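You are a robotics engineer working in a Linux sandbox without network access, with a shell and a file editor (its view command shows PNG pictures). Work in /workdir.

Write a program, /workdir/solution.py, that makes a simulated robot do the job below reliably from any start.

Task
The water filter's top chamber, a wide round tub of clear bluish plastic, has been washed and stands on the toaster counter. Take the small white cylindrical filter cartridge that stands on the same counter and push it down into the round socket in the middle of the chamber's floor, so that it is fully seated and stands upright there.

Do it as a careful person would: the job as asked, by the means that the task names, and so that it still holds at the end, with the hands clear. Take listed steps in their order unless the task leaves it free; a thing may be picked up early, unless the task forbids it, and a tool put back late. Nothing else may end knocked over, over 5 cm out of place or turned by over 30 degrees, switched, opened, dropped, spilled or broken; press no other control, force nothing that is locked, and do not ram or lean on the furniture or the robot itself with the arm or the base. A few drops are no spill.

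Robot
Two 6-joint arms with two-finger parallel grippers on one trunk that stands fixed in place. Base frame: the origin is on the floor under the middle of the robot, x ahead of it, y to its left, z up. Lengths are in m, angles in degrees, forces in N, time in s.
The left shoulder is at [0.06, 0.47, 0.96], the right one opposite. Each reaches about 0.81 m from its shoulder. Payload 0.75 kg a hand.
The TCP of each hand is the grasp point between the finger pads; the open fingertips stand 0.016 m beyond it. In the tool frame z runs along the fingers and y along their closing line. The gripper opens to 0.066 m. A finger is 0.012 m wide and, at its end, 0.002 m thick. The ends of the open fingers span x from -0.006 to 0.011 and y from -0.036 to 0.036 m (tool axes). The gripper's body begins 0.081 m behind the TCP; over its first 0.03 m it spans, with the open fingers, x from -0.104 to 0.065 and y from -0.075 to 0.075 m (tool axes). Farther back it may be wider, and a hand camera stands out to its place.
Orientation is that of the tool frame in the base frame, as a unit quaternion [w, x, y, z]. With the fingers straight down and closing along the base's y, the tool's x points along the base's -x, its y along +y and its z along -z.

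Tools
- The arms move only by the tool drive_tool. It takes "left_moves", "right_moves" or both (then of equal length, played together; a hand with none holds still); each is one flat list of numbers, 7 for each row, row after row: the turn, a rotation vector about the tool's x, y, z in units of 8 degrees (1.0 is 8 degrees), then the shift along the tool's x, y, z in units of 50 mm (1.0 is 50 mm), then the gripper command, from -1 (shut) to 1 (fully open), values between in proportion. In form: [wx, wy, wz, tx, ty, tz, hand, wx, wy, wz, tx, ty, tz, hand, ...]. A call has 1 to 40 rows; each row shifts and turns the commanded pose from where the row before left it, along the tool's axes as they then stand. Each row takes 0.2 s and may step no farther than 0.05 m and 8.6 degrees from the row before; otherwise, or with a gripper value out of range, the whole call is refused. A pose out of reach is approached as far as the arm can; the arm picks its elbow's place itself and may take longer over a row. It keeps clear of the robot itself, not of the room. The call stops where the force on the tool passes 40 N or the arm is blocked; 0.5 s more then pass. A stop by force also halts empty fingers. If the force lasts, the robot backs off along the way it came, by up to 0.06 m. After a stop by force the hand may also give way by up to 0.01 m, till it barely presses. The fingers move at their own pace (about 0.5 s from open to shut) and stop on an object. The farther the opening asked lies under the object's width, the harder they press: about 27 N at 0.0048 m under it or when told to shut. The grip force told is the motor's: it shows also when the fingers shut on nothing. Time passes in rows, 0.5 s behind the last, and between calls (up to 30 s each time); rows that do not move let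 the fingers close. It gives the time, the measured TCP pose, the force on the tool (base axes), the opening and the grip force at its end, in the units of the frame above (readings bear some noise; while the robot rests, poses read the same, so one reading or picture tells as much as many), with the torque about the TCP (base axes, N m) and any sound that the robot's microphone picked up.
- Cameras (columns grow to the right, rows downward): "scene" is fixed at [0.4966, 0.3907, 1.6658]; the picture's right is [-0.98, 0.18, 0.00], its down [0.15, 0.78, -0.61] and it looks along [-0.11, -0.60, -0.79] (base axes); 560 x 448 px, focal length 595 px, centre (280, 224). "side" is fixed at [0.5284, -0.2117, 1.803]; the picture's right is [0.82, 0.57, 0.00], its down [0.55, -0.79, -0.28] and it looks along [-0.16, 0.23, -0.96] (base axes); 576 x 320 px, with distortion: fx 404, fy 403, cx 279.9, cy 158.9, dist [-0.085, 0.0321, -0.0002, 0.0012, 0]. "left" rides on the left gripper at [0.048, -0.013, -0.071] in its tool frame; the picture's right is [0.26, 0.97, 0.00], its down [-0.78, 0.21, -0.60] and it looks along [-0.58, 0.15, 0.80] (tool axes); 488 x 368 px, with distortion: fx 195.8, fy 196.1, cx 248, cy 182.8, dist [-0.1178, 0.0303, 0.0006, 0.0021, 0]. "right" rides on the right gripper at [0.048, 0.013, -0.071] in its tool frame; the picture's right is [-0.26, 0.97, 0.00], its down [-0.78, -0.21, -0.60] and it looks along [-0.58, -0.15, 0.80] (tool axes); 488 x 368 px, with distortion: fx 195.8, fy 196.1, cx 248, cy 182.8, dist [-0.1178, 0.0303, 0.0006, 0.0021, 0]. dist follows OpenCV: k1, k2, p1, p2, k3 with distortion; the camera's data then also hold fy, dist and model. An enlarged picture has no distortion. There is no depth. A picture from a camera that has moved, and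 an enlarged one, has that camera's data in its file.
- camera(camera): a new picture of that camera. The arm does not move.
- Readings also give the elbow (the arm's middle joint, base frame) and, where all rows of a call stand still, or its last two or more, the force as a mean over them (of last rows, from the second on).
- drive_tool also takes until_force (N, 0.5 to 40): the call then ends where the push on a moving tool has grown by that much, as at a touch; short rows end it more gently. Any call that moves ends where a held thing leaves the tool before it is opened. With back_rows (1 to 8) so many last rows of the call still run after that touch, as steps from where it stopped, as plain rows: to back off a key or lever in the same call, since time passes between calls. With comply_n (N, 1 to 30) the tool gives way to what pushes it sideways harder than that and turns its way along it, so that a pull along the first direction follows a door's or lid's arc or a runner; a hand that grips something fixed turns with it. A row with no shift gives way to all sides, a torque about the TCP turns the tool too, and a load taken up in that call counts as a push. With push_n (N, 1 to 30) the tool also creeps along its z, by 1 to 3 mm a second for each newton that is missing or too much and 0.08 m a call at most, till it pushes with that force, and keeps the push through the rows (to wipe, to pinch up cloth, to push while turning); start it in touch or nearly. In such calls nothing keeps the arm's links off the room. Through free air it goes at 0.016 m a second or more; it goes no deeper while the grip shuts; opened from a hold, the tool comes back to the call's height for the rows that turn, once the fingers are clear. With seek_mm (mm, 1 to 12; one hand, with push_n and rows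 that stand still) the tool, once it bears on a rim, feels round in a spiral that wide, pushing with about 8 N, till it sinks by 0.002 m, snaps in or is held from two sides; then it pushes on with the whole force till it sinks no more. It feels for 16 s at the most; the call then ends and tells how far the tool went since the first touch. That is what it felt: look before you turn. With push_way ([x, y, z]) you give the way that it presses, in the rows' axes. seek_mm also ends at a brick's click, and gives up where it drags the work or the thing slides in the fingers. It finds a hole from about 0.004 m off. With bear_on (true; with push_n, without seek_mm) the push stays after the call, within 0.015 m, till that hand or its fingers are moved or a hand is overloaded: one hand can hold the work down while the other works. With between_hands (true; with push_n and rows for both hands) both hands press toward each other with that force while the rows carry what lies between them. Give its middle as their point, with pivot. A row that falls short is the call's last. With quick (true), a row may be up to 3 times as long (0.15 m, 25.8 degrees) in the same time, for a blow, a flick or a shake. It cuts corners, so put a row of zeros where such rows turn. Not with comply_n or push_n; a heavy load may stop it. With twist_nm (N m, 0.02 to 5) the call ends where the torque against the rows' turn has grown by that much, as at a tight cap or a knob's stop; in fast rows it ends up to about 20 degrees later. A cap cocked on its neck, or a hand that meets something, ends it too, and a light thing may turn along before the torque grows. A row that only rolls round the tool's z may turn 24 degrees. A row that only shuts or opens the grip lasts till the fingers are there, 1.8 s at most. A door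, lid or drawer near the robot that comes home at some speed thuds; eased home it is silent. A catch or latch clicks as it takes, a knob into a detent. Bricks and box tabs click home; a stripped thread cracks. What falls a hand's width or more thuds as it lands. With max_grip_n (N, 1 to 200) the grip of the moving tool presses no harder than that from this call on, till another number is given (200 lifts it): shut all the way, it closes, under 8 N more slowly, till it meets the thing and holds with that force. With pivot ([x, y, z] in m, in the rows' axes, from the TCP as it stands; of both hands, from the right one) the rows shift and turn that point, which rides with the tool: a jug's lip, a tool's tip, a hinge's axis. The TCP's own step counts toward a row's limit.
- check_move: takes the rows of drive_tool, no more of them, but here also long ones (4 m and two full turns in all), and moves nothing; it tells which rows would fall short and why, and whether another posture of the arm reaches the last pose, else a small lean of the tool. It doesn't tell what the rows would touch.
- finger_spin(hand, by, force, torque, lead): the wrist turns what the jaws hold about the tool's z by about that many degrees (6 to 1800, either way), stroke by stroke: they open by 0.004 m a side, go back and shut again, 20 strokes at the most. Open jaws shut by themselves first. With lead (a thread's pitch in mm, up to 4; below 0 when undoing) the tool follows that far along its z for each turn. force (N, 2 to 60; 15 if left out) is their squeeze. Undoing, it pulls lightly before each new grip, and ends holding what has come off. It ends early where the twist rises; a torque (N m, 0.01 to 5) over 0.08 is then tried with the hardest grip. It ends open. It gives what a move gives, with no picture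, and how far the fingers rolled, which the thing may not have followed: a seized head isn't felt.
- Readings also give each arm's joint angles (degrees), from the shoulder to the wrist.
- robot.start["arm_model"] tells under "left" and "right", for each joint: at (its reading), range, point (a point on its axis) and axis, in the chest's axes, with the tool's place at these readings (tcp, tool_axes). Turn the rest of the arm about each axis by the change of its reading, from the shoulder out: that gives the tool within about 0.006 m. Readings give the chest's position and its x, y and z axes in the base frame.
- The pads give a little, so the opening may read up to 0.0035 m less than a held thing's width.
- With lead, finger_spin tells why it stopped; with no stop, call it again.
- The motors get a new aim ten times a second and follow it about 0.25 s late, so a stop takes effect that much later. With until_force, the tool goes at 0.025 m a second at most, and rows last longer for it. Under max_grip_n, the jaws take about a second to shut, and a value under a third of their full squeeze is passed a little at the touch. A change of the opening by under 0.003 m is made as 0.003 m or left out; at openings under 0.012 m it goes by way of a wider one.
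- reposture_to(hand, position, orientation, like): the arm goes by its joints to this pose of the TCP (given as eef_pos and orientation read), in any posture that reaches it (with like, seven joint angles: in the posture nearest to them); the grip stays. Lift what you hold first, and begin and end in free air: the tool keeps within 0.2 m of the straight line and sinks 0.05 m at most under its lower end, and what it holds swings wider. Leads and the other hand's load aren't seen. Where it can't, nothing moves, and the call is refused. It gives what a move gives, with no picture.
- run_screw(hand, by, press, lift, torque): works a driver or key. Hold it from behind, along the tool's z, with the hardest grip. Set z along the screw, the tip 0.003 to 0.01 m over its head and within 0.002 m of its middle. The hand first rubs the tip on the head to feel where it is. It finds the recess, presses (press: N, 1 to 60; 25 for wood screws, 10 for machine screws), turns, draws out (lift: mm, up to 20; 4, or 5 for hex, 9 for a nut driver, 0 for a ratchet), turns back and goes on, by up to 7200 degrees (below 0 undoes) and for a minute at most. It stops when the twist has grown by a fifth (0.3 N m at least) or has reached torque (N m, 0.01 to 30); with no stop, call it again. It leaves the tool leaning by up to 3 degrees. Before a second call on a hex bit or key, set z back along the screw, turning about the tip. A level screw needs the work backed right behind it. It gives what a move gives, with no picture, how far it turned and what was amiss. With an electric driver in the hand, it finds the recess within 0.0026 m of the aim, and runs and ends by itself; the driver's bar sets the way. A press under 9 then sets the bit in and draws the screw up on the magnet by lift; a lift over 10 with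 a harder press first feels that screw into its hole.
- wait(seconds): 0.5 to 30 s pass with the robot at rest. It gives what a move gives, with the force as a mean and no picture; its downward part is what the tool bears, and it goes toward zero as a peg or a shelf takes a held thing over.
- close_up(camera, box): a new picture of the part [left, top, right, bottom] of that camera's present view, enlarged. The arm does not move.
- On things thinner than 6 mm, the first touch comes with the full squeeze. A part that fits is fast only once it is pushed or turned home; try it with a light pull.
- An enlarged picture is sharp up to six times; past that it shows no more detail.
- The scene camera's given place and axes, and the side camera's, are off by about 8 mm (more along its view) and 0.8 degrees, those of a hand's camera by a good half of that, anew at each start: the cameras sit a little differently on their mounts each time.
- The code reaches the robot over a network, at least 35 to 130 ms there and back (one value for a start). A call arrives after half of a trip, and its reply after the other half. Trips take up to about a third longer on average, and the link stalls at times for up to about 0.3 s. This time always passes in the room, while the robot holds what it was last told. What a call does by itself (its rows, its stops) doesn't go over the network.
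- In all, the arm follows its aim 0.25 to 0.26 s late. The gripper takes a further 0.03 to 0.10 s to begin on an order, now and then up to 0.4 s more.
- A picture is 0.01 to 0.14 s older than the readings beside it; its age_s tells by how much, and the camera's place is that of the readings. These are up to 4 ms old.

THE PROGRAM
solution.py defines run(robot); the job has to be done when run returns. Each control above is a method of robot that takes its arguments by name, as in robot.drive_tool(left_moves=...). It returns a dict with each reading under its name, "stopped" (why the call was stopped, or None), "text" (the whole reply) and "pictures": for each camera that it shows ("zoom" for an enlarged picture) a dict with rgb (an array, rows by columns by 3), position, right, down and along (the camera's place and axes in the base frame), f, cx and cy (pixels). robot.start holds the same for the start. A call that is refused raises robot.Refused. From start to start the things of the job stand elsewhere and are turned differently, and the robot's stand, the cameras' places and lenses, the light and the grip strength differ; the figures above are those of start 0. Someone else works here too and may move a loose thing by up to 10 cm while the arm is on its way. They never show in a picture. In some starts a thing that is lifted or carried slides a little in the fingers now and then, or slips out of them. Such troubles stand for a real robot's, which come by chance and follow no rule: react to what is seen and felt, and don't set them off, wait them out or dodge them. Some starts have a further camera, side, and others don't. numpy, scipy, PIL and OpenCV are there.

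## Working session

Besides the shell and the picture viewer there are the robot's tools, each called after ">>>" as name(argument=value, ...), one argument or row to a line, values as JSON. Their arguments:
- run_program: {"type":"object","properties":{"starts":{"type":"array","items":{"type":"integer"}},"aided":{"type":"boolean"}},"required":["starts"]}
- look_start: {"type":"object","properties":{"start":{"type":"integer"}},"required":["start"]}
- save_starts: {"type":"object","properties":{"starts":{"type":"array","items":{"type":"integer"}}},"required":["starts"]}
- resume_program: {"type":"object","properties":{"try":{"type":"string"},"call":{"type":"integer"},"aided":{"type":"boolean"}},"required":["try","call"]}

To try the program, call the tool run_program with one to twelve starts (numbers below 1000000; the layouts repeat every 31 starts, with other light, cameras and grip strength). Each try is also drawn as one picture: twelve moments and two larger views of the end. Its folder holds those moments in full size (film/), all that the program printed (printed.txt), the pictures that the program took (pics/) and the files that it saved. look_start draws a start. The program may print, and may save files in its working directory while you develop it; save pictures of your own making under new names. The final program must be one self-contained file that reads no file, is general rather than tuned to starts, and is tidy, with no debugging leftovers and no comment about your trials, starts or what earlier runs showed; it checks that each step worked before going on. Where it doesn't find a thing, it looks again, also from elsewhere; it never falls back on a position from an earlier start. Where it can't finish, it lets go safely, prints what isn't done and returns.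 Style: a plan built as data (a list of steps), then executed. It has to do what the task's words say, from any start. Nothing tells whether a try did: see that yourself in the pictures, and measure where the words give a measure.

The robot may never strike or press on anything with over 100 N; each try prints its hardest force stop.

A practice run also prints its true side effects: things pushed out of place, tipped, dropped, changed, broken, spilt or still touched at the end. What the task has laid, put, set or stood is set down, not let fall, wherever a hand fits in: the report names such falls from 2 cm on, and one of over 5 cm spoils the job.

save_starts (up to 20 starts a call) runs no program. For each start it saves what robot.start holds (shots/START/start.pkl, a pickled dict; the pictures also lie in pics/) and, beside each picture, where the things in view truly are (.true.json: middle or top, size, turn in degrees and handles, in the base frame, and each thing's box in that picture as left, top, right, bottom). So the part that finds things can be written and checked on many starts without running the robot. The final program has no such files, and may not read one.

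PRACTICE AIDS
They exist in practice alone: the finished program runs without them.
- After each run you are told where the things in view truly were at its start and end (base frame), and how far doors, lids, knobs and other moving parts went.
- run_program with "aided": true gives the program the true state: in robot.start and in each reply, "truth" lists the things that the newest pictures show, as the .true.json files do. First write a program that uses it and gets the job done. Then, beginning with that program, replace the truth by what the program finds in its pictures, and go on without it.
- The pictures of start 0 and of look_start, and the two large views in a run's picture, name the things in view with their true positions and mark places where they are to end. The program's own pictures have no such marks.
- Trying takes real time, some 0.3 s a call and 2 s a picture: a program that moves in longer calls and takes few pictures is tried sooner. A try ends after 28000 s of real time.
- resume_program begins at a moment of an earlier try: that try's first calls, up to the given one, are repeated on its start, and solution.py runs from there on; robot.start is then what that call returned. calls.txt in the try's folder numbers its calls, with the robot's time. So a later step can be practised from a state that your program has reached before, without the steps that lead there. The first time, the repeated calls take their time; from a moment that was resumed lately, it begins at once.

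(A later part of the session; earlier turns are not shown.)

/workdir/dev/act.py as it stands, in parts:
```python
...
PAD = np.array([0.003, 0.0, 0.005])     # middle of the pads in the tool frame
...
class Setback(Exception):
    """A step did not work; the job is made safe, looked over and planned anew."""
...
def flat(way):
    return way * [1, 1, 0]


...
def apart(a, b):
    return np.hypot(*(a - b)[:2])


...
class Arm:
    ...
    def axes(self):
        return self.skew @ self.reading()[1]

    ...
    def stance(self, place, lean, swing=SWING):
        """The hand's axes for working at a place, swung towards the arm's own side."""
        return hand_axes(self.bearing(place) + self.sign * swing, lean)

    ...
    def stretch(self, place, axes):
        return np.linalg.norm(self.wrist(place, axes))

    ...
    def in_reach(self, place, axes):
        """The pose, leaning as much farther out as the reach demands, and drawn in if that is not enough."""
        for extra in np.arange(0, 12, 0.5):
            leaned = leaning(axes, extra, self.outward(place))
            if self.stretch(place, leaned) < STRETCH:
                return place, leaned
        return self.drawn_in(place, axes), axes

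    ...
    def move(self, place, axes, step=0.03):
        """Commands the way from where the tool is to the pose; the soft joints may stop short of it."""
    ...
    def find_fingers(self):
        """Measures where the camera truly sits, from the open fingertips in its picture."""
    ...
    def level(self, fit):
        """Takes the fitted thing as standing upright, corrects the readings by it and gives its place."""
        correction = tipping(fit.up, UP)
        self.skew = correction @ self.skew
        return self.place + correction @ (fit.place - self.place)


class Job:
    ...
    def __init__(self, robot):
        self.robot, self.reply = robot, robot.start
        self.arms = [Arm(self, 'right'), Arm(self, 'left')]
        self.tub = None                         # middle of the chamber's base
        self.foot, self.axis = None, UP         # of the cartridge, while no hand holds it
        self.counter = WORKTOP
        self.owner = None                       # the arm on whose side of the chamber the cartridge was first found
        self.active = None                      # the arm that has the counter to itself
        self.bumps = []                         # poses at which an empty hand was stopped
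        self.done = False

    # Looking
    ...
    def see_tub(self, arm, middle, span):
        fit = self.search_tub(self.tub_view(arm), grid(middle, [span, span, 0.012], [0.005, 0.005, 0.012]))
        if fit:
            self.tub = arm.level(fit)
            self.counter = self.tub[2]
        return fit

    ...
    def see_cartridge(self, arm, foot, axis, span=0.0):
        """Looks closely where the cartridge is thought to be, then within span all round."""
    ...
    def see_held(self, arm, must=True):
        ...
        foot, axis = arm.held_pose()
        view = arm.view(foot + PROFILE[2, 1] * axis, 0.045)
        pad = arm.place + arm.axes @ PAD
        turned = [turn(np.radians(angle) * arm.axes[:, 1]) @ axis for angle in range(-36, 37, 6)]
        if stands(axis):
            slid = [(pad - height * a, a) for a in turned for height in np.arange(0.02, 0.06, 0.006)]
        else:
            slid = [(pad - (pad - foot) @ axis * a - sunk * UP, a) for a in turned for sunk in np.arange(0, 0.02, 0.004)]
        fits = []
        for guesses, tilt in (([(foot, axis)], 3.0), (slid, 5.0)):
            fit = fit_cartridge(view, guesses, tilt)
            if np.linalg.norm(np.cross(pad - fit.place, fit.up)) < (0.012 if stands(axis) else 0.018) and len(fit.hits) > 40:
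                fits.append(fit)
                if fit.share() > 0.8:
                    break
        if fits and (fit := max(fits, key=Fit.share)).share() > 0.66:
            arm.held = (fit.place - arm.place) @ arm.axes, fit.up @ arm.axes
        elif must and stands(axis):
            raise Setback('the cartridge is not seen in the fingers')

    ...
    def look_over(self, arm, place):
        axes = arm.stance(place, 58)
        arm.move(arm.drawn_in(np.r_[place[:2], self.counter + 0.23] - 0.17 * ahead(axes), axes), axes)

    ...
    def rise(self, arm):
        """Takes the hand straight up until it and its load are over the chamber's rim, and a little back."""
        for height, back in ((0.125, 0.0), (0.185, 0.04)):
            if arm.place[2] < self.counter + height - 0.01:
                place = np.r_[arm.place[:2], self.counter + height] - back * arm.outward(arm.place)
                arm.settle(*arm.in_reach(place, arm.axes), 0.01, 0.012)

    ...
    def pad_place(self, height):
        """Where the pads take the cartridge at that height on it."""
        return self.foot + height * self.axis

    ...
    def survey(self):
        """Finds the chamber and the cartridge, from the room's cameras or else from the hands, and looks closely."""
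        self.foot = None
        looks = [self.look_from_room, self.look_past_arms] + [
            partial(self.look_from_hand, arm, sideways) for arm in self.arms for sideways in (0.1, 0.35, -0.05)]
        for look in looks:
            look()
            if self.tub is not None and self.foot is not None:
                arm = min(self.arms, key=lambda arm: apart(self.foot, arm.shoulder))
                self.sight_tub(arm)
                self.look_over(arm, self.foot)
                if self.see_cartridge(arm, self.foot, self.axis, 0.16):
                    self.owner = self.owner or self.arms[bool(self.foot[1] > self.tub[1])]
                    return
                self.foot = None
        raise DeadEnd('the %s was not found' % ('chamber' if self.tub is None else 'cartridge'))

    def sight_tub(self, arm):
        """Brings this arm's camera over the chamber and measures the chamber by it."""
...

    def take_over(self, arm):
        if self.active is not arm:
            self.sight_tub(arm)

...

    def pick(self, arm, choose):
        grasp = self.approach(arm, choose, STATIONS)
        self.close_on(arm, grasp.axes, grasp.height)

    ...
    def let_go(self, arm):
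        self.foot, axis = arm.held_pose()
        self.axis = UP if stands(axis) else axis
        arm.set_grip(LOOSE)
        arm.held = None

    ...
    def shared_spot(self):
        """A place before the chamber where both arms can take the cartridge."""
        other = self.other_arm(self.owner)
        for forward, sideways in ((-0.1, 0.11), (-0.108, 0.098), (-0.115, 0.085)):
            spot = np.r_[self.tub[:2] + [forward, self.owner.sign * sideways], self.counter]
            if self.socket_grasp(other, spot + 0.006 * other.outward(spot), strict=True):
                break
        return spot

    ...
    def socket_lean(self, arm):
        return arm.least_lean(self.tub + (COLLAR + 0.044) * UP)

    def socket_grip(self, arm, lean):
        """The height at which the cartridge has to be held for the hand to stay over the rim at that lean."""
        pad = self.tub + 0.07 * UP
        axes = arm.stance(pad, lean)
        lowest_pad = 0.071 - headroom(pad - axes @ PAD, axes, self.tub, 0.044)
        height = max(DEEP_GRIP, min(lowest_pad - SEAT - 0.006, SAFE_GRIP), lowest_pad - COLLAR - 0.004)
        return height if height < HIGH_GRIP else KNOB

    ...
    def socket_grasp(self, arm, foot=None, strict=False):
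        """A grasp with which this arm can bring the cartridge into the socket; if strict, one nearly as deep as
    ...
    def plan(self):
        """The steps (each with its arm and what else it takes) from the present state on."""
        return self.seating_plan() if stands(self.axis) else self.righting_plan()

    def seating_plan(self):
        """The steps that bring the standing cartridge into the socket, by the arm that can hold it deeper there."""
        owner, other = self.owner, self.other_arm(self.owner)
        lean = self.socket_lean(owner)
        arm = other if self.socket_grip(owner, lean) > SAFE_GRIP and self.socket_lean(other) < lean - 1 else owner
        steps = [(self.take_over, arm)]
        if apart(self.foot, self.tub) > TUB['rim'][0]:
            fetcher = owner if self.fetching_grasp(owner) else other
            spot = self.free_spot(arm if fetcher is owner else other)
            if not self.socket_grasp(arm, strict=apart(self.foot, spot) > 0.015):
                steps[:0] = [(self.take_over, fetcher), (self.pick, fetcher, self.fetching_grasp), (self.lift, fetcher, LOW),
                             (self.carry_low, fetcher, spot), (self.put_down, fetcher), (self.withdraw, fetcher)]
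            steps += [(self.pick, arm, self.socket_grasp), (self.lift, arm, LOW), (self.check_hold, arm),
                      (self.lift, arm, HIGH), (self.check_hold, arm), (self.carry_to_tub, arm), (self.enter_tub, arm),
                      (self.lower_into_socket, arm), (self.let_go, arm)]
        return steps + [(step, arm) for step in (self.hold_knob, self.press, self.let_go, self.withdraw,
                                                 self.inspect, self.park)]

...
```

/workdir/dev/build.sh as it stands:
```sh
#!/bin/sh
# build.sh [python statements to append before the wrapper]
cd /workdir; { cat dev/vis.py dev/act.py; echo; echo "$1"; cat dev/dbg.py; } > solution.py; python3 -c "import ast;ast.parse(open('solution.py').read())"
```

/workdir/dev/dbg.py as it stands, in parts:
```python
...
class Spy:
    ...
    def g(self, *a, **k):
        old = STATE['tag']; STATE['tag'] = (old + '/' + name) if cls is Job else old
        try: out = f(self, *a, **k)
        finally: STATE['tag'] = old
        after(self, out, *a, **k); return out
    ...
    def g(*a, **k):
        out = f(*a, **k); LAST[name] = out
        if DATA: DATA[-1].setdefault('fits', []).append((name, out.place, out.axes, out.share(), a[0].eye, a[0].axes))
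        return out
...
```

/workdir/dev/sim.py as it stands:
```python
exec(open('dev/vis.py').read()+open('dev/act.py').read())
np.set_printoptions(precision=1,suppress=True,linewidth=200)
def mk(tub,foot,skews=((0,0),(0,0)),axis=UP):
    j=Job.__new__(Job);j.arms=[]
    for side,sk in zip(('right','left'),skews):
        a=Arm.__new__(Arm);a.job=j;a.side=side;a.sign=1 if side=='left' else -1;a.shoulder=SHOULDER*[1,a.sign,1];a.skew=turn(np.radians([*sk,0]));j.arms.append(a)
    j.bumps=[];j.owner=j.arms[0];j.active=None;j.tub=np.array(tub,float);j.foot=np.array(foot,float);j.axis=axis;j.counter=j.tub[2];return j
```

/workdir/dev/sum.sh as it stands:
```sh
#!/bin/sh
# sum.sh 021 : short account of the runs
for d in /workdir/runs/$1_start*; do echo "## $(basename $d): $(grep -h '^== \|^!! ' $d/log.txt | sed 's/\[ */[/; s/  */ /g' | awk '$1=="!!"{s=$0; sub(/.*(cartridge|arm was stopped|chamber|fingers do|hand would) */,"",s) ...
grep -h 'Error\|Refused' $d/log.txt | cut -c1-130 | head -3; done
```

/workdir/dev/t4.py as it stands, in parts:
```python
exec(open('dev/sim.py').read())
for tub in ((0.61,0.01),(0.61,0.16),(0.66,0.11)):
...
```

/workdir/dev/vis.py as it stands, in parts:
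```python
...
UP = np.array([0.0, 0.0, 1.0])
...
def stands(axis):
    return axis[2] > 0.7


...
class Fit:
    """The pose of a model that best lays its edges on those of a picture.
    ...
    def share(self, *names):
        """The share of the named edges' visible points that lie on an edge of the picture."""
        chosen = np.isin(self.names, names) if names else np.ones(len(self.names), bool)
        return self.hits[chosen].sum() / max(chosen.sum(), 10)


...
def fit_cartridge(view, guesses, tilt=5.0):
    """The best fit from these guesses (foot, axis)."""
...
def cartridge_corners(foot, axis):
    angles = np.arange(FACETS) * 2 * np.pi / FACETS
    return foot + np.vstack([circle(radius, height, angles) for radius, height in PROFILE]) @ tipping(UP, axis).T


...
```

```bash
cd /workdir; cp dev/act.py dev/act_v5.py; python3 - <<'E'
s=open('dev/act.py').read()
def sub(a,b):
    global s
    assert s.count(a)==1,(s.count(a),a)
    s=s.replace(a,b)
def between(a,b,new):
    global s
    i=s.index(a);j=s.index(b,i);s=s[:i]+new+s[j:]
sub("""                self.sight_tub(arm)
                self.look_over(arm, self.foot)
                if self.see_cartridge(arm, self.foot, self.axis, 0.16):
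""","""                self.sight_tub(arm)
                if self.sight_cartridge(arm):
""")
between("    def take_over(","    def pick(",'''    def sight_cartridge(self, arm):
        self.look_over(arm, self.foot)
        return self.see_cartridge(arm, self.foot, self.axis, 0.16)

    def take_over(self, arm):
        """Lets this arm measure both things for itself, since each arm sees them a little elsewhere."""
        if self.active is not arm:
            beside = self.foot - self.tub
            self.sight_tub(arm)
            self.foot = self.tub + beside
            if not self.sight_cartridge(arm):
                raise Setback('the cartridge is not where it was seen')

    def approach(self, arm, choose, stations):
        """Closes in on the cartridge for the grasp that choose gives, looking again at each station."""
        station, standing = 0, stands(self.axis)
        for _ in range(16):
            if station == 0 and (stands(self.axis) != standing or not (grasp := choose(arm))):
                self.balks, self.must_fetch = self.balks + 1, True
                raise Setback('the cartridge cannot be taken as planned')
            back, up = stations[station]
            before, axis, beside = self.pad_place(grasp.height), self.axis, self.foot - self.tub
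            place = before - back * flat(grasp.axes[:, 2]) + up * UP - grasp.axes @ PAD
            arm.move(*arm.in_reach(place, grasp.axes), 0.03 if station == 0 else 0.012)
            arm.find_fingers()
            if station == 0:
                self.see_tub(arm, self.tub, 0.04)
            if not (fit := self.see_cartridge(arm, self.foot, self.axis, 0.16)):
                raise Setback('the cartridge is not where it was seen')
            if stands(self.axis):
                self.foot = arm.level(fit)
            moved = max(apart(self.pad_place(grasp.height), before), apart(self.foot - self.tub, beside))
            if moved > 0.014 or self.axis @ axis < np.cos(np.radians(8)):
                if station > 1:
                    self.rise(arm)
                station = 0
            elif (station := station + 1) == len(stations):
                self.counter = cartridge_corners(self.foot, self.axis)[:, 2].min()
                return grasp
        raise Setback('the cartridge does not keep still')

''')
sub("""        self.done = False
""","""        self.balks = 0                          # how often a planned grasp proved impossible
        self.must_fetch = False                 # whether it did so where the cartridge now stands
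        self.done = False
""")
sub("""        self.axis = UP if stands(axis) else axis
""","""        self.axis, self.must_fetch = UP if stands(axis) else axis, False
""")
sub("""        \"\"\"A place before the chamber where both arms can take the cartridge.\"\"\"
""","""        \"\"\"A place before the chamber where both arms can take the cartridge; nearer the other after each balk.\"\"\"
""")
sub("for forward, sideways in ((-0.1, 0.11), (-0.108, 0.098), (-0.115, 0.085)):","for forward, sideways in [(-0.1, 0.11), (-0.108, 0.098), (-0.115, 0.085)][np.clip(self.balks - 1, 0, 2):]:")
sub("            if not self.socket_grasp(arm, strict=apart","            if self.must_fetch or not self.socket_grasp(arm, strict=apart")
open('dev/act.py','w').write(s)
s=open('dev/sim.py').read().replace("j.bumps=[];","j.bumps=[];j.balks=0;j.must_fetch=False;");open('dev/sim.py','w').write(s)
E
dev/build.sh ""
```

```text
(no output)
```

>>> run_program(
  starts=[80,98,107],
)

```text
start 80: the program ran to its end; ended at 174 s after 153 calls; force stops 0; side effects: none; picture: runs/031_start80/film.png
truly, at the start (base frame, m): new filter cartridge middle [0.503, -0.107, 0.947], turned 158.0 degrees; filter cartridge socket top [0.56, 0.06, 0.918], turned 180.0 degrees; filter top chamber middle [0.56, 0.06, 0.955], turned 180.0 degrees; microwave drink button middle [0.58, 0.375, 1.045], slid to -0.0 (shut 0.0, open 0.002); microwave three minute button middle [0.58, 0.375, 1.021], slid to -0.0 (shut 0.0, open 0.002); microwave six minute button middle [0.58, 0.375, 0.998], slid to -0.0 (shut 0.0, open 0.002); microwave plus sixty seconds button middle [0.58, 0.375, 0.974], slid to -0.0 (shut 0.0, open 0.002); microwave start button middle [0.58, 0.375, 0.946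], slid to -0.0 (shut 0.0, open 0.002)
truly, at the end (base frame, m): new filter cartridge middle [0.562, 0.06, 0.955], turned -175.0 degrees; filter cartridge socket top [0.56, 0.06, 0.918], turned 180.0 degrees; microwave door middle [0.592, 0.644, 0.995], turned to 0.0 degrees (shut 0.0, open 92.0); microwave door release button middle [0.58, 0.401, 0.895], slid to -0.0 (shut 0.0, open 0.002)
truly, parts that move: microwave drink button slides from 0 (shut) to 2 (open) mm: -0 at the start, -0 to -0 on the way, -0 at the end; microwave three minute button slides from 0 (shut) to 2 (open) mm: -0 at the start, -0 to -0 on the way, -0 at the end; microwave six minute button slides from 0 (shut) to 2 (open) mm: -0 at the start, -0 to -0 on the way, -0 at the end; microwave plus sixty seconds button slides from 0 (shut) to 2 (open) mm: -0 at the start, -0 to -0 on the way, -0 at the end; microwave start button slides from 0 (shut) to 2 (open) mm: -0 at the start, -0 to -0 on the way, -0 at the end; microwave door release button slides from 0 (shut) to 2 (open) mm: -0 at the start, -0 to -0 on the way, -0 at the end; microwave door turns from 0 (shut) to 92 (open) degrees: 0 at the start, 0 to 0 on the way, 0 at the end; toaster cancel button slides from 0 (shut) to 2 (open) mm: -0 at the start, -0 to -0 on the way, -0 at the end
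Setback: the cartridge cannot be taken as planned.
Done: the cartridge is pressed home and stands upright in the socket.

start 98: the program ran to its end; ended at 147 s after 128 calls; force stops 0; side effects: none; picture: runs/031_start98/film.png
truly, at the start (base frame, m): new filter cartridge middle [0.681, -0.155, 0.947], turned -147.0 degrees; filter cartridge socket top [0.66, 0.11, 0.918], turned 180.0 degrees; filter top chamber middle [0.66, 0.11, 0.955], turned 180.0 degrees
truly, at the end (base frame, m): new filter cartridge middle [0.66, 0.109, 0.955], turned -141.0 degrees; filter cartridge socket top [0.66, 0.11, 0.918], turned -180.0 degrees
truly, parts that move: microwave five minute button slides from 0 (shut) to 2 (open) mm: -0 at the start, -0 to -0 on the way, -0 at the end; microwave six minute button slides from 0 (shut) to 2 (open) mm: -0 at the start, -0 to -0 on the way, -0 at the end; microwave plus thirty seconds button slides from 0 (shut) to 2 (open) mm: -0 at the start, -0 to -0 on the way, -0 at the end; microwave plus ten seconds button slides from 0 (shut) to 2 (open) mm: -0 at the start, -0 to -0 on the way, -0 at the end; microwave plus sixty seconds button slides from 0 (shut) to 2 (open) mm: -0 at the start, -0 to -0 on the way, -0 at the end; microwave stop button slides from 0 (shut) to 2 (open) mm: -0 at the start, -0 to -0 on the way, -0 at the end; microwave start button slides from 0 (shut) to 2 (open) mm: -0 at the start, -0 to -0 on the way, -0 at the end; microwave potato button slides from 0 (shut) to 2 (open) mm: -0 at the start, -0 to -0 on the way, -0 at the end
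Done: the cartridge is pressed home and stands upright in the socket.

start 107: the program ran to its end; ended at 152 s after 133 calls; force stops 0; side effects: none; picture: runs/031_start107/film.png
truly, at the start (base frame, m): new filter cartridge middle [0.569, -0.126, 0.947], turned -97.0 degrees; filter cartridge socket top [0.61, 0.16, 0.918], turned 180.0 degrees; filter top chamber middle [0.61, 0.16, 0.955], turned 180.0 degrees
truly, at the end (base frame, m): new filter cartridge middle [0.611, 0.158, 0.955], turned -88.0 degrees; filter cartridge socket top [0.61, 0.16, 0.918], turned 180.0 degrees
truly, parts that move: microwave potato button slides from 0 (shut) to 2 (open) mm: -0 at the start, -0 to -0 on the way, -0 at the end; microwave popcorn button slides from 0 (shut) to 2 (open) mm: -0 at the start, -0 to -0 on the way, -0 at the end; microwave two minute button slides from 0 (shut) to 2 (open) mm: -0 at the start, -0 to -0 on the way, -0 at the end; microwave one minute button slides from 0 (shut) to 2 (open) mm: -0 at the start, -0 to -0 on the way, -0 at the end; microwave five minute button slides from 0 (shut) to 2 (open) mm: -0 at the start, -0 to -0 on the way, -0 at the end; microwave four minute button slides from 0 (shut) to 2 (open) mm: -0 at the start, -0 to -0 on the way, -0 at the end; microwave plus thirty seconds button slides from 0 (shut) to 2 (open) mm: -0 at the start, -0 to -0 on the way, -0 at the end; microwave plus ten seconds button slides from 0 (shut) to 2 (open) mm: -0 at the start, -0 to -0 on the way, -0 at the end
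Done: the cartridge is pressed home and stands upright in the socket.
```

```bash
cd /workdir; f() { sed 's/ q \[[^]]*\]//; s/TRUE.*//; s/ F \[[^]]*\]//; s/ #.* all/ all/; s/  */ /g' | cut -c1-110; }; grep -v '^  drive' runs/031_start80/log.txt | grep -v 'fingers\|^held\|^track' | f | head -48
```

```text
room [565.1 49.3 910. ] [510. -86.4 910. ]
see_tub [549.1 75.2 918.5] [0. 2.2] all0.93 
== done sight_tub t 15.4 right
see_cart [489.3 -93.4 925.5] [-2.1 -0.7] [0. 2.2] all0.80 
== done survey t 18.3
see_tub [545.2 29.8 921.5] [-3.5 3.9] all0.92 
== done sight_tub t 33.7 left
see_cart [ 484. -134.2 933.6] [-2.7 3.3] [-3.5 3.9] all0.86 
!! SETBACK /pick the cartridge cannot be taken as planned
room [545.2 29.8 921.5] [509.9 -87.7 910. ]
see_tub [546.2 76.6 918.9] [0.1 2.5] all0.93 
== done sight_tub t 46.3 right
see_cart [487.7 -93.5 924.9] [-1.8 -0.8] [0.1 2.5] all0.80 
== done survey t 47.9
see_tub [546.2 79.7 915.7] [0.2 2.3] all0.88 
see_cart [493.8 -90.8 922.2] [-1.5 -0.3] [0.2 2.3] all0.81 
see_cart [490.5 -92.8 917.8] [0.5 0.3] [-0.1 3.8] all0.81 
see_cart [ 560.2 -116. 915.8] [-0.7 0.3] [0.2 3.3] all0.83 
see_tub [545.2 77.3 918.9] [1.1 2.5] all0.92 
see_cart [ 561.4 -116.4 922.9] [-1.4 -0.7] [1.1 2.5] all0.81 
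see_cart [ 558.6 -119.4 917.9] [ 0.5 -0. ] [0.4 3.9] all0.80 
see_cart [ 560.5 -121.1 917.7] [0.3 0.1] [0.4 3.4] all0.89 
see_cart [ 561.3 -121.5 916.2] [0.5 0.1] [0.4 3.1] all0.91 
see_cart [ 561.4 -121.3 915.7] [ 0.2 -0.2] [0.5 2.6] all0.83 
see_cart [ 562. -120.8 915.1] [-0.2 -0.4] [0.5 2.6] all0.77 
== grasp right [ 36.6 -26.2 35.3] h35
== done pick t 75.0 right fetching_grasp
== done lift t 77.2 right 0.022
== done carry_low t 84.4 right [ 0.4 -0. 0.9]
== done let_go t 93.2 right
== done put_down t 93.2 right
== done withdraw t 99.7 right
see_tub [542.5 27.4 921.5] [-3.7 3.9] all0.88 
== done sight_tub t 105.8 left
see_cart [439.3 -74.3 933.4] [-2.6 3.4] [-3.7 3.9] all0.83 
see_tub [557.7 32.5 920.5] [-0.8 3.6] all0.87 
see_cart [447.4 -64.2 925.4] [-1.8 -0. ] [-0.8 3.6] all0.86 
see_cart [441.5 -63.5 920.8] [ 0.4 -0.3] [-0.8 5.4] all0.85 
see_cart [443.6 -62.2 919.9] [ 0.6 -0.3] [-1.1 5. ] all0.89 
see_cart [445.1 -61.9 918.8] [ 0.5 -0.1] [-1.4 4.4] all0.92 
see_cart [445.5 -61.3 917.3] [-0.1 -0.3] [-1.5 3.9] all0.93 
see_cart [445.2 -61.7 917.4] [ 0. -0.1] [-1.5 3.9] all0.92 
== grasp left [36.1 26.5 36.4] h35
== done pick t 121.3 left socket_grasp
== done lift t 123.7 left 0.022
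== done lift t 127.2 left 0.125
see_tub [549.6 37.9 919. ] [-2.1 3.9] all0.95 
== done carry_to_tub t 132.5 left
```

```bash
cd /workdir; for s in 2 3; do t=$(grep -- '---- t' runs/026_start$s/log.txt | awk '{print $5}'); echo $s $t; grep -n " $t" runs/026_start$s/calls.txt | head -2 | cut -c1-120; done; head -3 runs/026_start2/calls.txt | cut -c1-150
```

```text
2 67.7
41:41 67.7 s drive_tool
3 135.9
91:91 135.9 s drive_tool
1 0.1 s camera
2 0.1 s camera
3 0.2 s camera
```

>>> resume_program(
  try="026_start2",
  call=41,
  aided=true,
)

```text
start 2: the program ran to its end; ended at 370 s after 249 calls; force stops 0; side effects: none; picture: runs/032_start2/film.png
truly, at the start (base frame, m): new filter cartridge middle [0.614, -0.17, 0.947], turned -64.0 degrees; filter cartridge socket top [0.56, 0.01, 0.918], turned 180.0 degrees; filter top chamber middle [0.56, 0.01, 0.955], turned 180.0 degrees
truly, at the end (base frame, m): new filter cartridge middle [0.561, 0.01, 0.955], turned -16.0 degrees; filter cartridge socket top [0.561, 0.011, 0.918], turned -180.0 degrees; microwave one minute button middle [0.58, 0.377, 1.021], slid to -0.0 (shut 0.0, open 0.002); microwave four minute button middle [0.58, 0.377, 0.998], slid to -0.0 (shut 0.0, open 0.002); microwave five minute button middle [0.58, 0.351, 0.998], slid to -0.0 (shut 0.0, open 0.002); microwave plus ten seconds button middle [0.58, 0.377, 0.974], slid to -0.0 (shut 0.0, open 0.002); microwave plus thirty seconds button middle [0.58, 0.351, 0.974], slid to -0.0 (shut 0.0, open 0.002); microwave plus sixty seconds button middle [0.58, 0.325, 0.974], slid to -0.0 (shut 0.0, open 0.002); microwave stop button middle [0.58, 0.377, 0.946], slid to -0.0 (shut 0.0, open 0.002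); microwave door middle [0.592, 0.594, 0.995], turned to 0.0 degrees (shut 0.0, open 92.0); microwave start button middle [0.58, 0.325, 0.946], slid to -0.0 (shut 0.0, open 0.002); microwave door release button middle [0.58, 0.351, 0.895], slid to -0.0 (shut 0.0, open 0.002)
truly, parts that move: microwave door turns from 0 (shut) to 92 (open) degrees: 0 at the start, 0 to 0 on the way, 0 at the end; microwave door release button slides from 0 (shut) to 2 (open) mm: -0 at the start, -0 to -0 on the way, -0 at the end; toaster cancel button slides from 0 (shut) to 2 (open) mm: -0 at the start, -0 to -0 on the way, -0 at the end; toaster shade dial turns from 0 (shut) to 200 (open) degrees: 100 at the start, 100 to 100 on the way, 100 at the end; cutlery drawer slides from 0 (shut) to 417 (open) mm: 0 at the start, 0 to 0 on the way, 0 at the end; toaster lever slides from 0 (shut) to 55 (open) mm: -0 at the start, -0 to -0 on the way, -0 at the end; left front burner knob turns from 0 (shut) to 240 (open) degrees: -0 at the start, -0 to -0 on the way, -0 at the end; microwave four minute button slides from 0 (shut) to 2 (open) mm: -0 at the start, -0 to -0 on the way, -0 at the end
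Setback: the hand would have to lean too far.
Done: the cartridge is pressed home and stands upright in the socket.
```

```bash
cd /workdir; dev/sum.sh 032; f() { sed 's/ q \[[^]]*\]//; s/TRUE.*c-k/ck/; s/ #.* all/ all/; s/  */ /g' | cut -c1-130; }; grep -B7 -A0 'done rake' runs/032_start2/log.txt | f | head -30; grep -A12 'done rake' runs/032_start2/log.txt | grep see_cart | f;  grep -B8 -A6 'SETBACK' runs/032_start2/log.txt | f
```

```text
## 032_start2: rake {r 299 h35} turning lift turn_ put_d {r 26 h35} standin lift stand !(have to lean too f) put_d {r 21 h40} socket_ lift lift IN {r 13 h67} PRESS  t=365.9
see_cart [ 670. -241.1 930.4] [ 80.2 1.5 515.7] [ 0.2 -0.1] all0.81 ck [ 116. -214. -16.]
 drive r n4 t99.3 [ 650. -202.4 989.8] [ 34.5 -25.6 36.9] D565 L18/2 F [-22.2, -13.9, -3.6] w66.0 
see_cart [ 670.3 -241.3 930.4] [ 80.3 1.4 515.7] [ 0.2 -0.1] all0.83 ck [ 116. -214. -16.]
 drive r n2 t101.5 [ 651.5 -201.7 990.1] [ 34.2 -25.1 37.5] D565 L17/1 F [0.4, 1.3, 2.8] w0.0 
 drive r n4 t102.9 [ 670. -207.4 976.9] [ 33.1 -24.5 37.8] D574 L15/1 F [-24.5, -15.0, -3.9] w0.0 
 drive r n5 t104.5 [ 672.2 -205.8 957.6] [ 33.4 -24.6 38.3] D570 L11/1 F [4.3, 2.5, 5.8] w0.0 
 drive r n16 t108.2 [ 615.1 -210.6 950.5] [ 34.7 -25.8 37.3] D520 L18/1 F [18.0, 12.1, 6.1] w0.0 
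== done rake t 108.2 right
see_cart [ 583.6 -238.1 930.9] [ 86.1 1.3 515.7] [ 0.2 -0.1] all0.82 ck [ 26. -211. -16.]
== done pick t 244.1 right standing_up_grasp
 drive r n3 t245.4 [ 481.7 -235.1 956.3] [ 25.1 -18.8 38.6] D394 L32/3 F [0.7, -0.6, -9.9] w40.7 
held h34.7 [-3.9 -0.6 3.9] lean -44.5 roll -0.9 all0.86 n70 ck [ -76. -244. 12.]
== done lift t 245.4 right 0.04
 drive r n3 t248.7 [ 489.9 -225.6 995.9] [ 26.3 -19.4 39.5] D418 L33/3 F [0.7, -0.6, -10.5] w40.7 
 drive r n22 t253.7 [ 495.8 -223.1 1007.6] [165. 10.3 44.5] D410 L23/3 F [13.3, 7.5, -0.5] w40.5 
== done stand_up t 253.7 right
held h31.4 [-0.1 -0.7 1. ] lean -81.4 roll -1.5 all0.70 n43 ck [ -65. -232. 64.]
!! SETBACK /put_down the hand would have to lean too far
held h30.2 [-3.9 1.9 3.7] lean -43.5 roll 0.8 all0.85 n72 ck [ -65. -233. 63.]
 drive r n3 t260.5 [ 495.7 -225.4 986.2] [168.7 9.9 44. ] D402 L10/1 F [2.0, -0.5, 6.1] w40.5 
held h30.1 [-3.4 2.1 3.3] lean -43.6 roll 0.7 all0.87 n71 ck [ -65. -234. 42.]
 drive r n7 t262.6 [ 497. -224.5 949.9] [168.5 9.6 42.2] D395 L9/1 F [-0.1, -2.7, 3.6] w40.5 
held h29.6 [-3.2 2.2 3. ] lean -43.4 roll 0.9 all0.89 n72 ck [ -63. -233. 6.]
 drive r n2 t263.8 [ 498.1 -223.8 945.2] [168.6 9.5 42.7] D393 L7/1 F [2.0, 0.3, 7.9] w40.5 
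```

```bash
cd /workdir; python3 - <<'E'
s=open('dev/act.py').read()
def between(a,b,new):
    global s
    i=s.index(a);j=s.index(b,i);s=s[:i]+new+s[j:]
between("        fits = []\n","            arm.held = (fit.place","""        fits, off_pads = [], 0.012 if stands(axis) else 0.018
        for guesses, tilt, least in (([(foot, axis)], 3.0, 0.66), (slid, 5.0, 0.72)):
            fit = fit_cartridge(view, guesses, tilt)
            if fit.share() > least and len(fit.hits) > 40 and np.linalg.norm(np.cross(pad - fit.place, fit.up)) < off_pads:
                fits.append(fit)
                if fit.share() > 0.8:
                    break
        if fit := max(fits, key=Fit.share, default=None):
""")
open('dev/act.py','w').write(s)
E
cat > dev/t6.py <<'E'
exec(open('dev/sim.py').read())
for tub in ((0.61,0.01),(0.61,-0.04),(0.66,0.06),(0.66,-0.04),(0.66,0.01),(0.71,0.11),(0.71,0.16),(0.46,0.01),(0.51,0.16),(0.56,-0.14),(0.51,0.21)):
    j=mk([*tub,0.91],[tub[0]-0.03,tub[1]-0.2,0.91])
    out=[(a.side[0],j.socket_lean(a),round(1e3*j.socket_grip(a,j.socket_lean(a)))) for a in j.arms]
    p=j.plan();arm=p[-1][1]
    sp=j.shared_spot();g=j.socket_grasp(j.arms[1],sp)
    print(tub,out,arm.side,len(p),'shared',(sp-j.tub)[:2]*1e3,g and round(g.height*1e3), 'D%.0f'%(1e3*arm.stretch(j.tub+0.078*UP,arm.stance(j.tub,j.socket_lean(arm)))))
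E
python3 dev/t6.py
dev/build.sh "STRETCH -= 0.012; EASY_STRETCH -= 0.012
_sl = Job.socket_lean
Job.socket_lean = lambda j, a: _sl(j, a) if a.side == 'right' else 80"
```

```text
(0.61, 0.01) [('r', 57, 49), ('l', 52, 40)] left 22 shared [-108.  -98.] 40 D584
(0.61, -0.04) [('r', 46, 40), ('l', 65, 67)] right 16 shared [-115.  -85.] 67 D583
(0.66, 0.06) [('r', 65, 67), ('l', 56, 47)] left 22 shared [-100. -110.] 47 D583
(0.66, -0.04) [('r', 61, 67), ('l', 65, 67)] right 16 shared [-115.  -85.] None D583
(0.66, 0.01) [('r', 65, 67), ('l', 65, 67)] right 16 shared [-115.  -85.] 67 D604
(0.71, 0.11) [('r', 65, 67), ('l', 63, 67)] left 22 shared [-100. -110.] 67 D583
(0.71, 0.16) [('r', 65, 67), ('l', 54, 44)] left 22 shared [-100. -110.] 44 D582
(0.46, 0.01) [('r', 40, 35), ('l', 40, 35)] right 16 shared [-100. -110.] 35 D532
(0.51, 0.16) [('r', 65, 67), ('l', 40, 35)] left 16 shared [-100. -110.] 35 D459
(0.56, -0.14) [('r', 40, 35), ('l', 65, 67)] right 16 shared [-115.  -85.] None D508
(0.51, 0.21) [('r', 65, 67), ('l', 40, 35)] left 16 shared [-100. -110.] 35 D435
```

>>> run_program(
  starts=[4,9],
  aided=true,
)

```text
start 4: the program ran to its end; ended at 51 s after 50 calls; force stops 0; side effects: filter cartridge is still touched; picture: runs/033_start4/film.png
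truly, at the start (base frame, m): new filter cartridge middle [0.505, -0.16, 0.947], turned 70.0 degrees; filter cartridge socket top [0.56, 0.06, 0.918], turned 180.0 degrees; filter top chamber middle [0.56, 0.06, 0.955], turned 180.0 degrees
truly, at the end (base frame, m): new filter cartridge middle [0.556, 0.058, 0.977], turned 106.0 degrees; filter cartridge socket top [0.56, 0.06, 0.918], turned 180.0 degrees; filter top chamber middle [0.56, 0.06, 0.955], turned 180.0 degrees; toaster cancel button middle [0.701, 0.216, 0.995], slid to -0.0 (shut 0.0, open 0.002); toaster shade dial middle [0.697, 0.252, 0.96], turned to 100.0 degrees (shut 0.0, open 200.0); cutlery drawer middle [0.629, 0.002, 0.75], slid to 0.0 (shut 0.0, open 0.417); toaster lever middle [0.787, 0.252, 1.027], slid to -0.0 (shut 0.0, open 0.055); microwave popcorn button middle [0.58, 0.427, 1.045], slid to -0.0 (shut 0.0, open 0.002); lid middle [0.86, 0.132, 0.956], turned -175.0 degrees; microwave one minute button middle [0.58, 0.427, 1.021], slid to -0.0 (shut 0.0, open 0.002); microwave six minute button middle [0.58, 0.375, 0.998], slid to -0.0 (shut 0.0, open 0.002); microwave plus sixty seconds button middle [0.58, 0.375, 0.974], slid to -0.0 (shut 0.0, open 0.002); microwave three minute button middle [0.58, 0.375, 1.021], slid to -0.0 (shut 0.0, open 0.002); small food tub middle [0.86, 0.132, 0.934], turned -175.0 degrees; microwave start button middle [0.58, 0.375, 0.946], slid to -0.0 (shut 0.0, open 0.002); microwave four minute button middle [0.58, 0.427, 0.998], slid to -0.0 (shut 0.0, open 0.002)
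truly, parts that move: microwave popcorn button slides from 0 (shut) to 2 (open) mm: -0 at the start, -0 to -0 on the way, -0 at the end; microwave one minute button slides from 0 (shut) to 2 (open) mm: -0 at the start, -0 to -0 on the way, -0 at the end; microwave four minute button slides from 0 (shut) to 2 (open) mm: -0 at the start, -0 to -0 on the way, -0 at the end; microwave plus ten seconds button slides from 0 (shut) to 2 (open) mm: -0 at the start, -0 to -0 on the way, -0 at the end; microwave stop button slides from 0 (shut) to 2 (open) mm: -0 at the start, -0 to -0 on the way, -0 at the end; microwave door turns from 0 (shut) to 92 (open) degrees: 0 at the start, 0 to 0 on the way, 0 at the end; microwave door release button slides from 0 (shut) to 2 (open) mm: -0 at the start, -0 to -0 on the way, -0 at the end; toaster cancel button slides from 0 (shut) to 2 (open) mm: -0 at the start, -0 to -0 on the way, -0 at the end
Setback: the cartridge sits too deep in the fingers.
s[least] + 0.001, SAFE_GRIP if strict else HIGH_GRIP)
                  ~~~~~~~^^^^^^^
KeyError: 80

start 9: the program ran to its end; ended at 346 s after 314 calls; force stops 0; side effects: none; picture: runs/033_start9/film.png
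truly, at the start (base frame, m): new filter cartridge middle [0.588, -0.188, 0.947], turned 149.0 degrees; filter cartridge socket top [0.61, 0.01, 0.918], turned 180.0 degrees; microwave popcorn button middle [0.63, 0.377, 1.045], slid to -0.0 (shut 0.0, open 0.002); microwave one minute button middle [0.63, 0.377, 1.021], slid to -0.0 (shut 0.0, open 0.002); microwave potato button middle [0.63, 0.351, 1.045], slid to -0.0 (shut 0.0, open 0.002); microwave two minute button middle [0.63, 0.351, 1.021], slid to -0.0 (shut 0.0, open 0.002); microwave four minute button middle [0.63, 0.377, 0.998], slid to -0.0 (shut 0.0, open 0.002); microwave drink button middle [0.63, 0.325, 1.045], slid to -0.0 (shut 0.0, open 0.002); microwave five minute button middle [0.63, 0.351, 0.998], slid to -0.0 (shut 0.0, open 0.002); microwave three minute button middle [0.63, 0.325, 1.021], slid to -0.0 (shut 0.0, open 0.002); microwave plus ten seconds button middle [0.63, 0.377, 0.974], slid to -0.0 (shut 0.0, open 0.002); microwave six minute button middle [0.63, 0.325, 0.998], slid to -0.0 (shut 0.0, open 0.002); microwave plus thirty seconds button middle [0.63, 0.351, 0.974], slid to -0.0 (shut 0.0, open 0.002); microwave door middle [0.642, 0.594, 0.995], turned to 0.0 degrees (shut 0.0, open 92.0); microwave stop button middle [0.63, 0.377, 0.946], slid to -0.0 (shut 0.0, open 0.002); microwave plus sixty seconds button middle [0.63, 0.325, 0.974], slid to -0.0 (shut 0.0, open 0.002)
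truly, at the end (base frame, m): new filter cartridge middle [0.613, 0.014, 0.955], turned -101.0 degrees; filter cartridge socket top [0.615, 0.012, 0.918], turned -177.0 degrees; microwave popcorn button middle [0.63, 0.377, 1.045], slid to -0.0 (shut 0.0, open 0.002); microwave one minute button middle [0.63, 0.377, 1.021], slid to -0.0 (shut 0.0, open 0.002); microwave potato button middle [0.63, 0.351, 1.045], slid to -0.0 (shut 0.0, open 0.002); microwave two minute button middle [0.63, 0.351, 1.021], slid to -0.0 (shut 0.0, open 0.002); microwave four minute button middle [0.63, 0.377, 0.998], slid to -0.0 (shut 0.0, open 0.002); microwave drink button middle [0.63, 0.325, 1.045], slid to -0.0 (shut 0.0, open 0.002); microwave five minute button middle [0.63, 0.351, 0.998], slid to -0.0 (shut 0.0, open 0.002); microwave three minute button middle [0.63, 0.325, 1.021], slid to -0.0 (shut 0.0, open 0.002); microwave plus ten seconds button middle [0.63, 0.377, 0.974], slid to -0.0 (shut 0.0, open 0.002); microwave six minute button middle [0.63, 0.325, 0.998], slid to -0.0 (shut 0.0, open 0.002); microwave plus thirty seconds button middle [0.63, 0.351, 0.974], slid to -0.0 (shut 0.0, open 0.002); microwave door middle [0.642, 0.594, 0.995], turned to 0.0 degrees (shut 0.0, open 92.0); microwave stop button middle [0.63, 0.377, 0.946], slid to -0.0 (shut 0.0, open 0.002); microwave plus sixty seconds button middle [0.63, 0.325, 0.974], slid to -0.0 (shut 0.0, open 0.002)
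truly, parts that move: microwave popcorn button slides from 0 (shut) to 2 (open) mm: -0 at the start, -0 to -0 on the way, -0 at the end; microwave one minute button slides from 0 (shut) to 2 (open) mm: -0 at the start, -0 to -0 on the way, -0 at the end; microwave potato button slides from 0 (shut) to 2 (open) mm: -0 at the start, -0 to -0 on the way, -0 at the end; microwave two minute button slides from 0 (shut) to 2 (open) mm: -0 at the start, -0 to -0 on the way, -0 at the end; microwave four minute button slides from 0 (shut) to 2 (open) mm: -0 at the start, -0 to -0 on the way, -0 at the end; microwave drink button slides from 0 (shut) to 2 (open) mm: -0 at the start, -0 to -0 on the way, -0 at the end; microwave five minute button slides from 0 (shut) to 2 (open) mm: -0 at the start, -0 to -0 on the way, -0 at the end; microwave three minute button slides from 0 (shut) to 2 (open) mm: -0 at the start, -0 to -0 on the way, -0 at the end
Setback: the cartridge has slid in the fingers.
Setback: the cartridge has slid in the fingers.
Setback: the cartridge has slid in the fingers.
Setback: the cartridge has slid in the fingers.
Setback: the cartridge has slid in the fingers.
Setback: the right arm was stopped: stopped in row 5 (right hand): the held thing left the tool; the commanded pose is now the measured one.
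Setback: the right arm was stopped: stopped in row 1 (right hand): the held thing left the tool; the commanded pose is now the measured one.
Setback: the cartridge has slid in the fingers.
Done: the cartridge is pressed home and stands upright in the socket.
```

```bash
cd /workdir; dev/sum.sh 033 | cut -c1-520; f() { sed 's/ q \[[^]]*\]//; s/TRUE.*c-k/ck/; s/ #.* all/ all/; s/ F \[[^]]*\]//; s/  */ /g' | cut -c1-130; }; grep -B7 'too deep' runs/033_start4/log.txt | f; grep -B2 'has slid' runs/033_start9/log.txt | grep held | f;  grep -B1 '== grasp' runs/033_start9/log.txt | grep -v '^--' | f | head -8
```

```text
## 033_start4: {r 37 h50} socket_ lift lift carry enter !(sits too deep in t)  t=49.1
KeyError: 80
## 033_start9: {r 29 h67} socket_ lift !(has slid in the fi) put_d {r 29 h67} socket_ lift !(has slid in the fi) put_d {r 29 h67} socket_ lift !(has slid in the fi) put_d {r 29 h67} socket_ lift !(has slid in the fi) put_d {r 29 h67} socket_ lift !(has slid in the fi) !(held thing left th) {r 29 h67} socket_ lift !(held thing left th) {r 29 h67} socket_ lift !(has slid in the fi) put_d {r 29 h67} socket_ lift lift IN {r 13 h67} PRE t=341.7
 drive r n3 t49.1 [ 551.6 53.9 1003.6] [ 12.7 -14.7 62.8] D560 L5/0 w42.2 
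held h48.6 [ 0.6 -0.4 1. ] lean 57.5 roll 0.5 all0.89 n126 ck [ 0. -2. 44.]
track foot [ 3.4 0.1 45.7] tub [557.1 59.4 910.1] [-0.9 -1.6] gap 7.2 all0.97 ck [ 0. -2. 43.]
== done enter_tub t 49.1 right
 drive r n3 t50.7 [548.2 53.9 990. ] [ 12.4 -13.8 59.9] D562 L3/0 w42.2 
held h48.1 [ 0.6 -0.7 1. ] lean 57.4 roll 0.6 all0.87 n126 ck [-4. -2. 30.]
track foot [-2. -1.3 31.6] tub [557.3 59.1 910.6] [-0.9 -1.6] gap -4.4 all0.96 ck [-4. -2. 30.]
!! SETBACK /lower_into_socket the cartridge sits too deep in the fingers
held h69.4 [0.5 0. 0.8] lean 59.4 roll -0.3 all0.86 n146 ck [ -22. -199. 14.]
held h68.9 [0.9 0. 1.5] lean 59.2 roll -0.1 all0.87 n146 ck [ -16. -196. 13.]
held h68.2 [ 0.5 -0. 0.9] lean 59.0 roll 0.3 all0.84 n142 ck [ -17. -198. 22.]
held h65.6 [ 0.2 -0. 0.4] lean 58.6 roll -0.1 all0.82 n145 ck [ -18. -196. 20.]
held h67.5 [0.4 0. 0.6] lean 59.1 roll -0.1 all0.86 n146 ck [ -19. -198. 12.]
held h71.2 [-0.2 -0. -0.3] lean 59.1 roll 0.0 all0.88 n144 ck [ -15. -189. 16.]
held h69.4 [0.5 0. 0.8] lean 59.4 roll -0.3 all0.86 n146 ck [ -22. -198. 1.]
== grasp right [ 28.9 -28.5 51.6] h67
held h68.9 [0.9 0. 1.5] lean 59.2 roll -0.1 all0.87 n146 ck [ -16. -196. 1.]
== grasp right [ 28.8 -28.5 51.7] h67
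held h68.2 [ 0.5 -0. 0.9] lean 59.0 roll 0.3 all0.84 n142 ck [ -17. -198. 1.]
== grasp right [ 29. -28.6 51.6] h67
held h65.6 [ 0.2 -0. 0.4] lean 58.6 roll -0.1 all0.82 n145 ck [ -19. -196. 0.]
== grasp right [ 28.9 -28.5 51.7] h67
```

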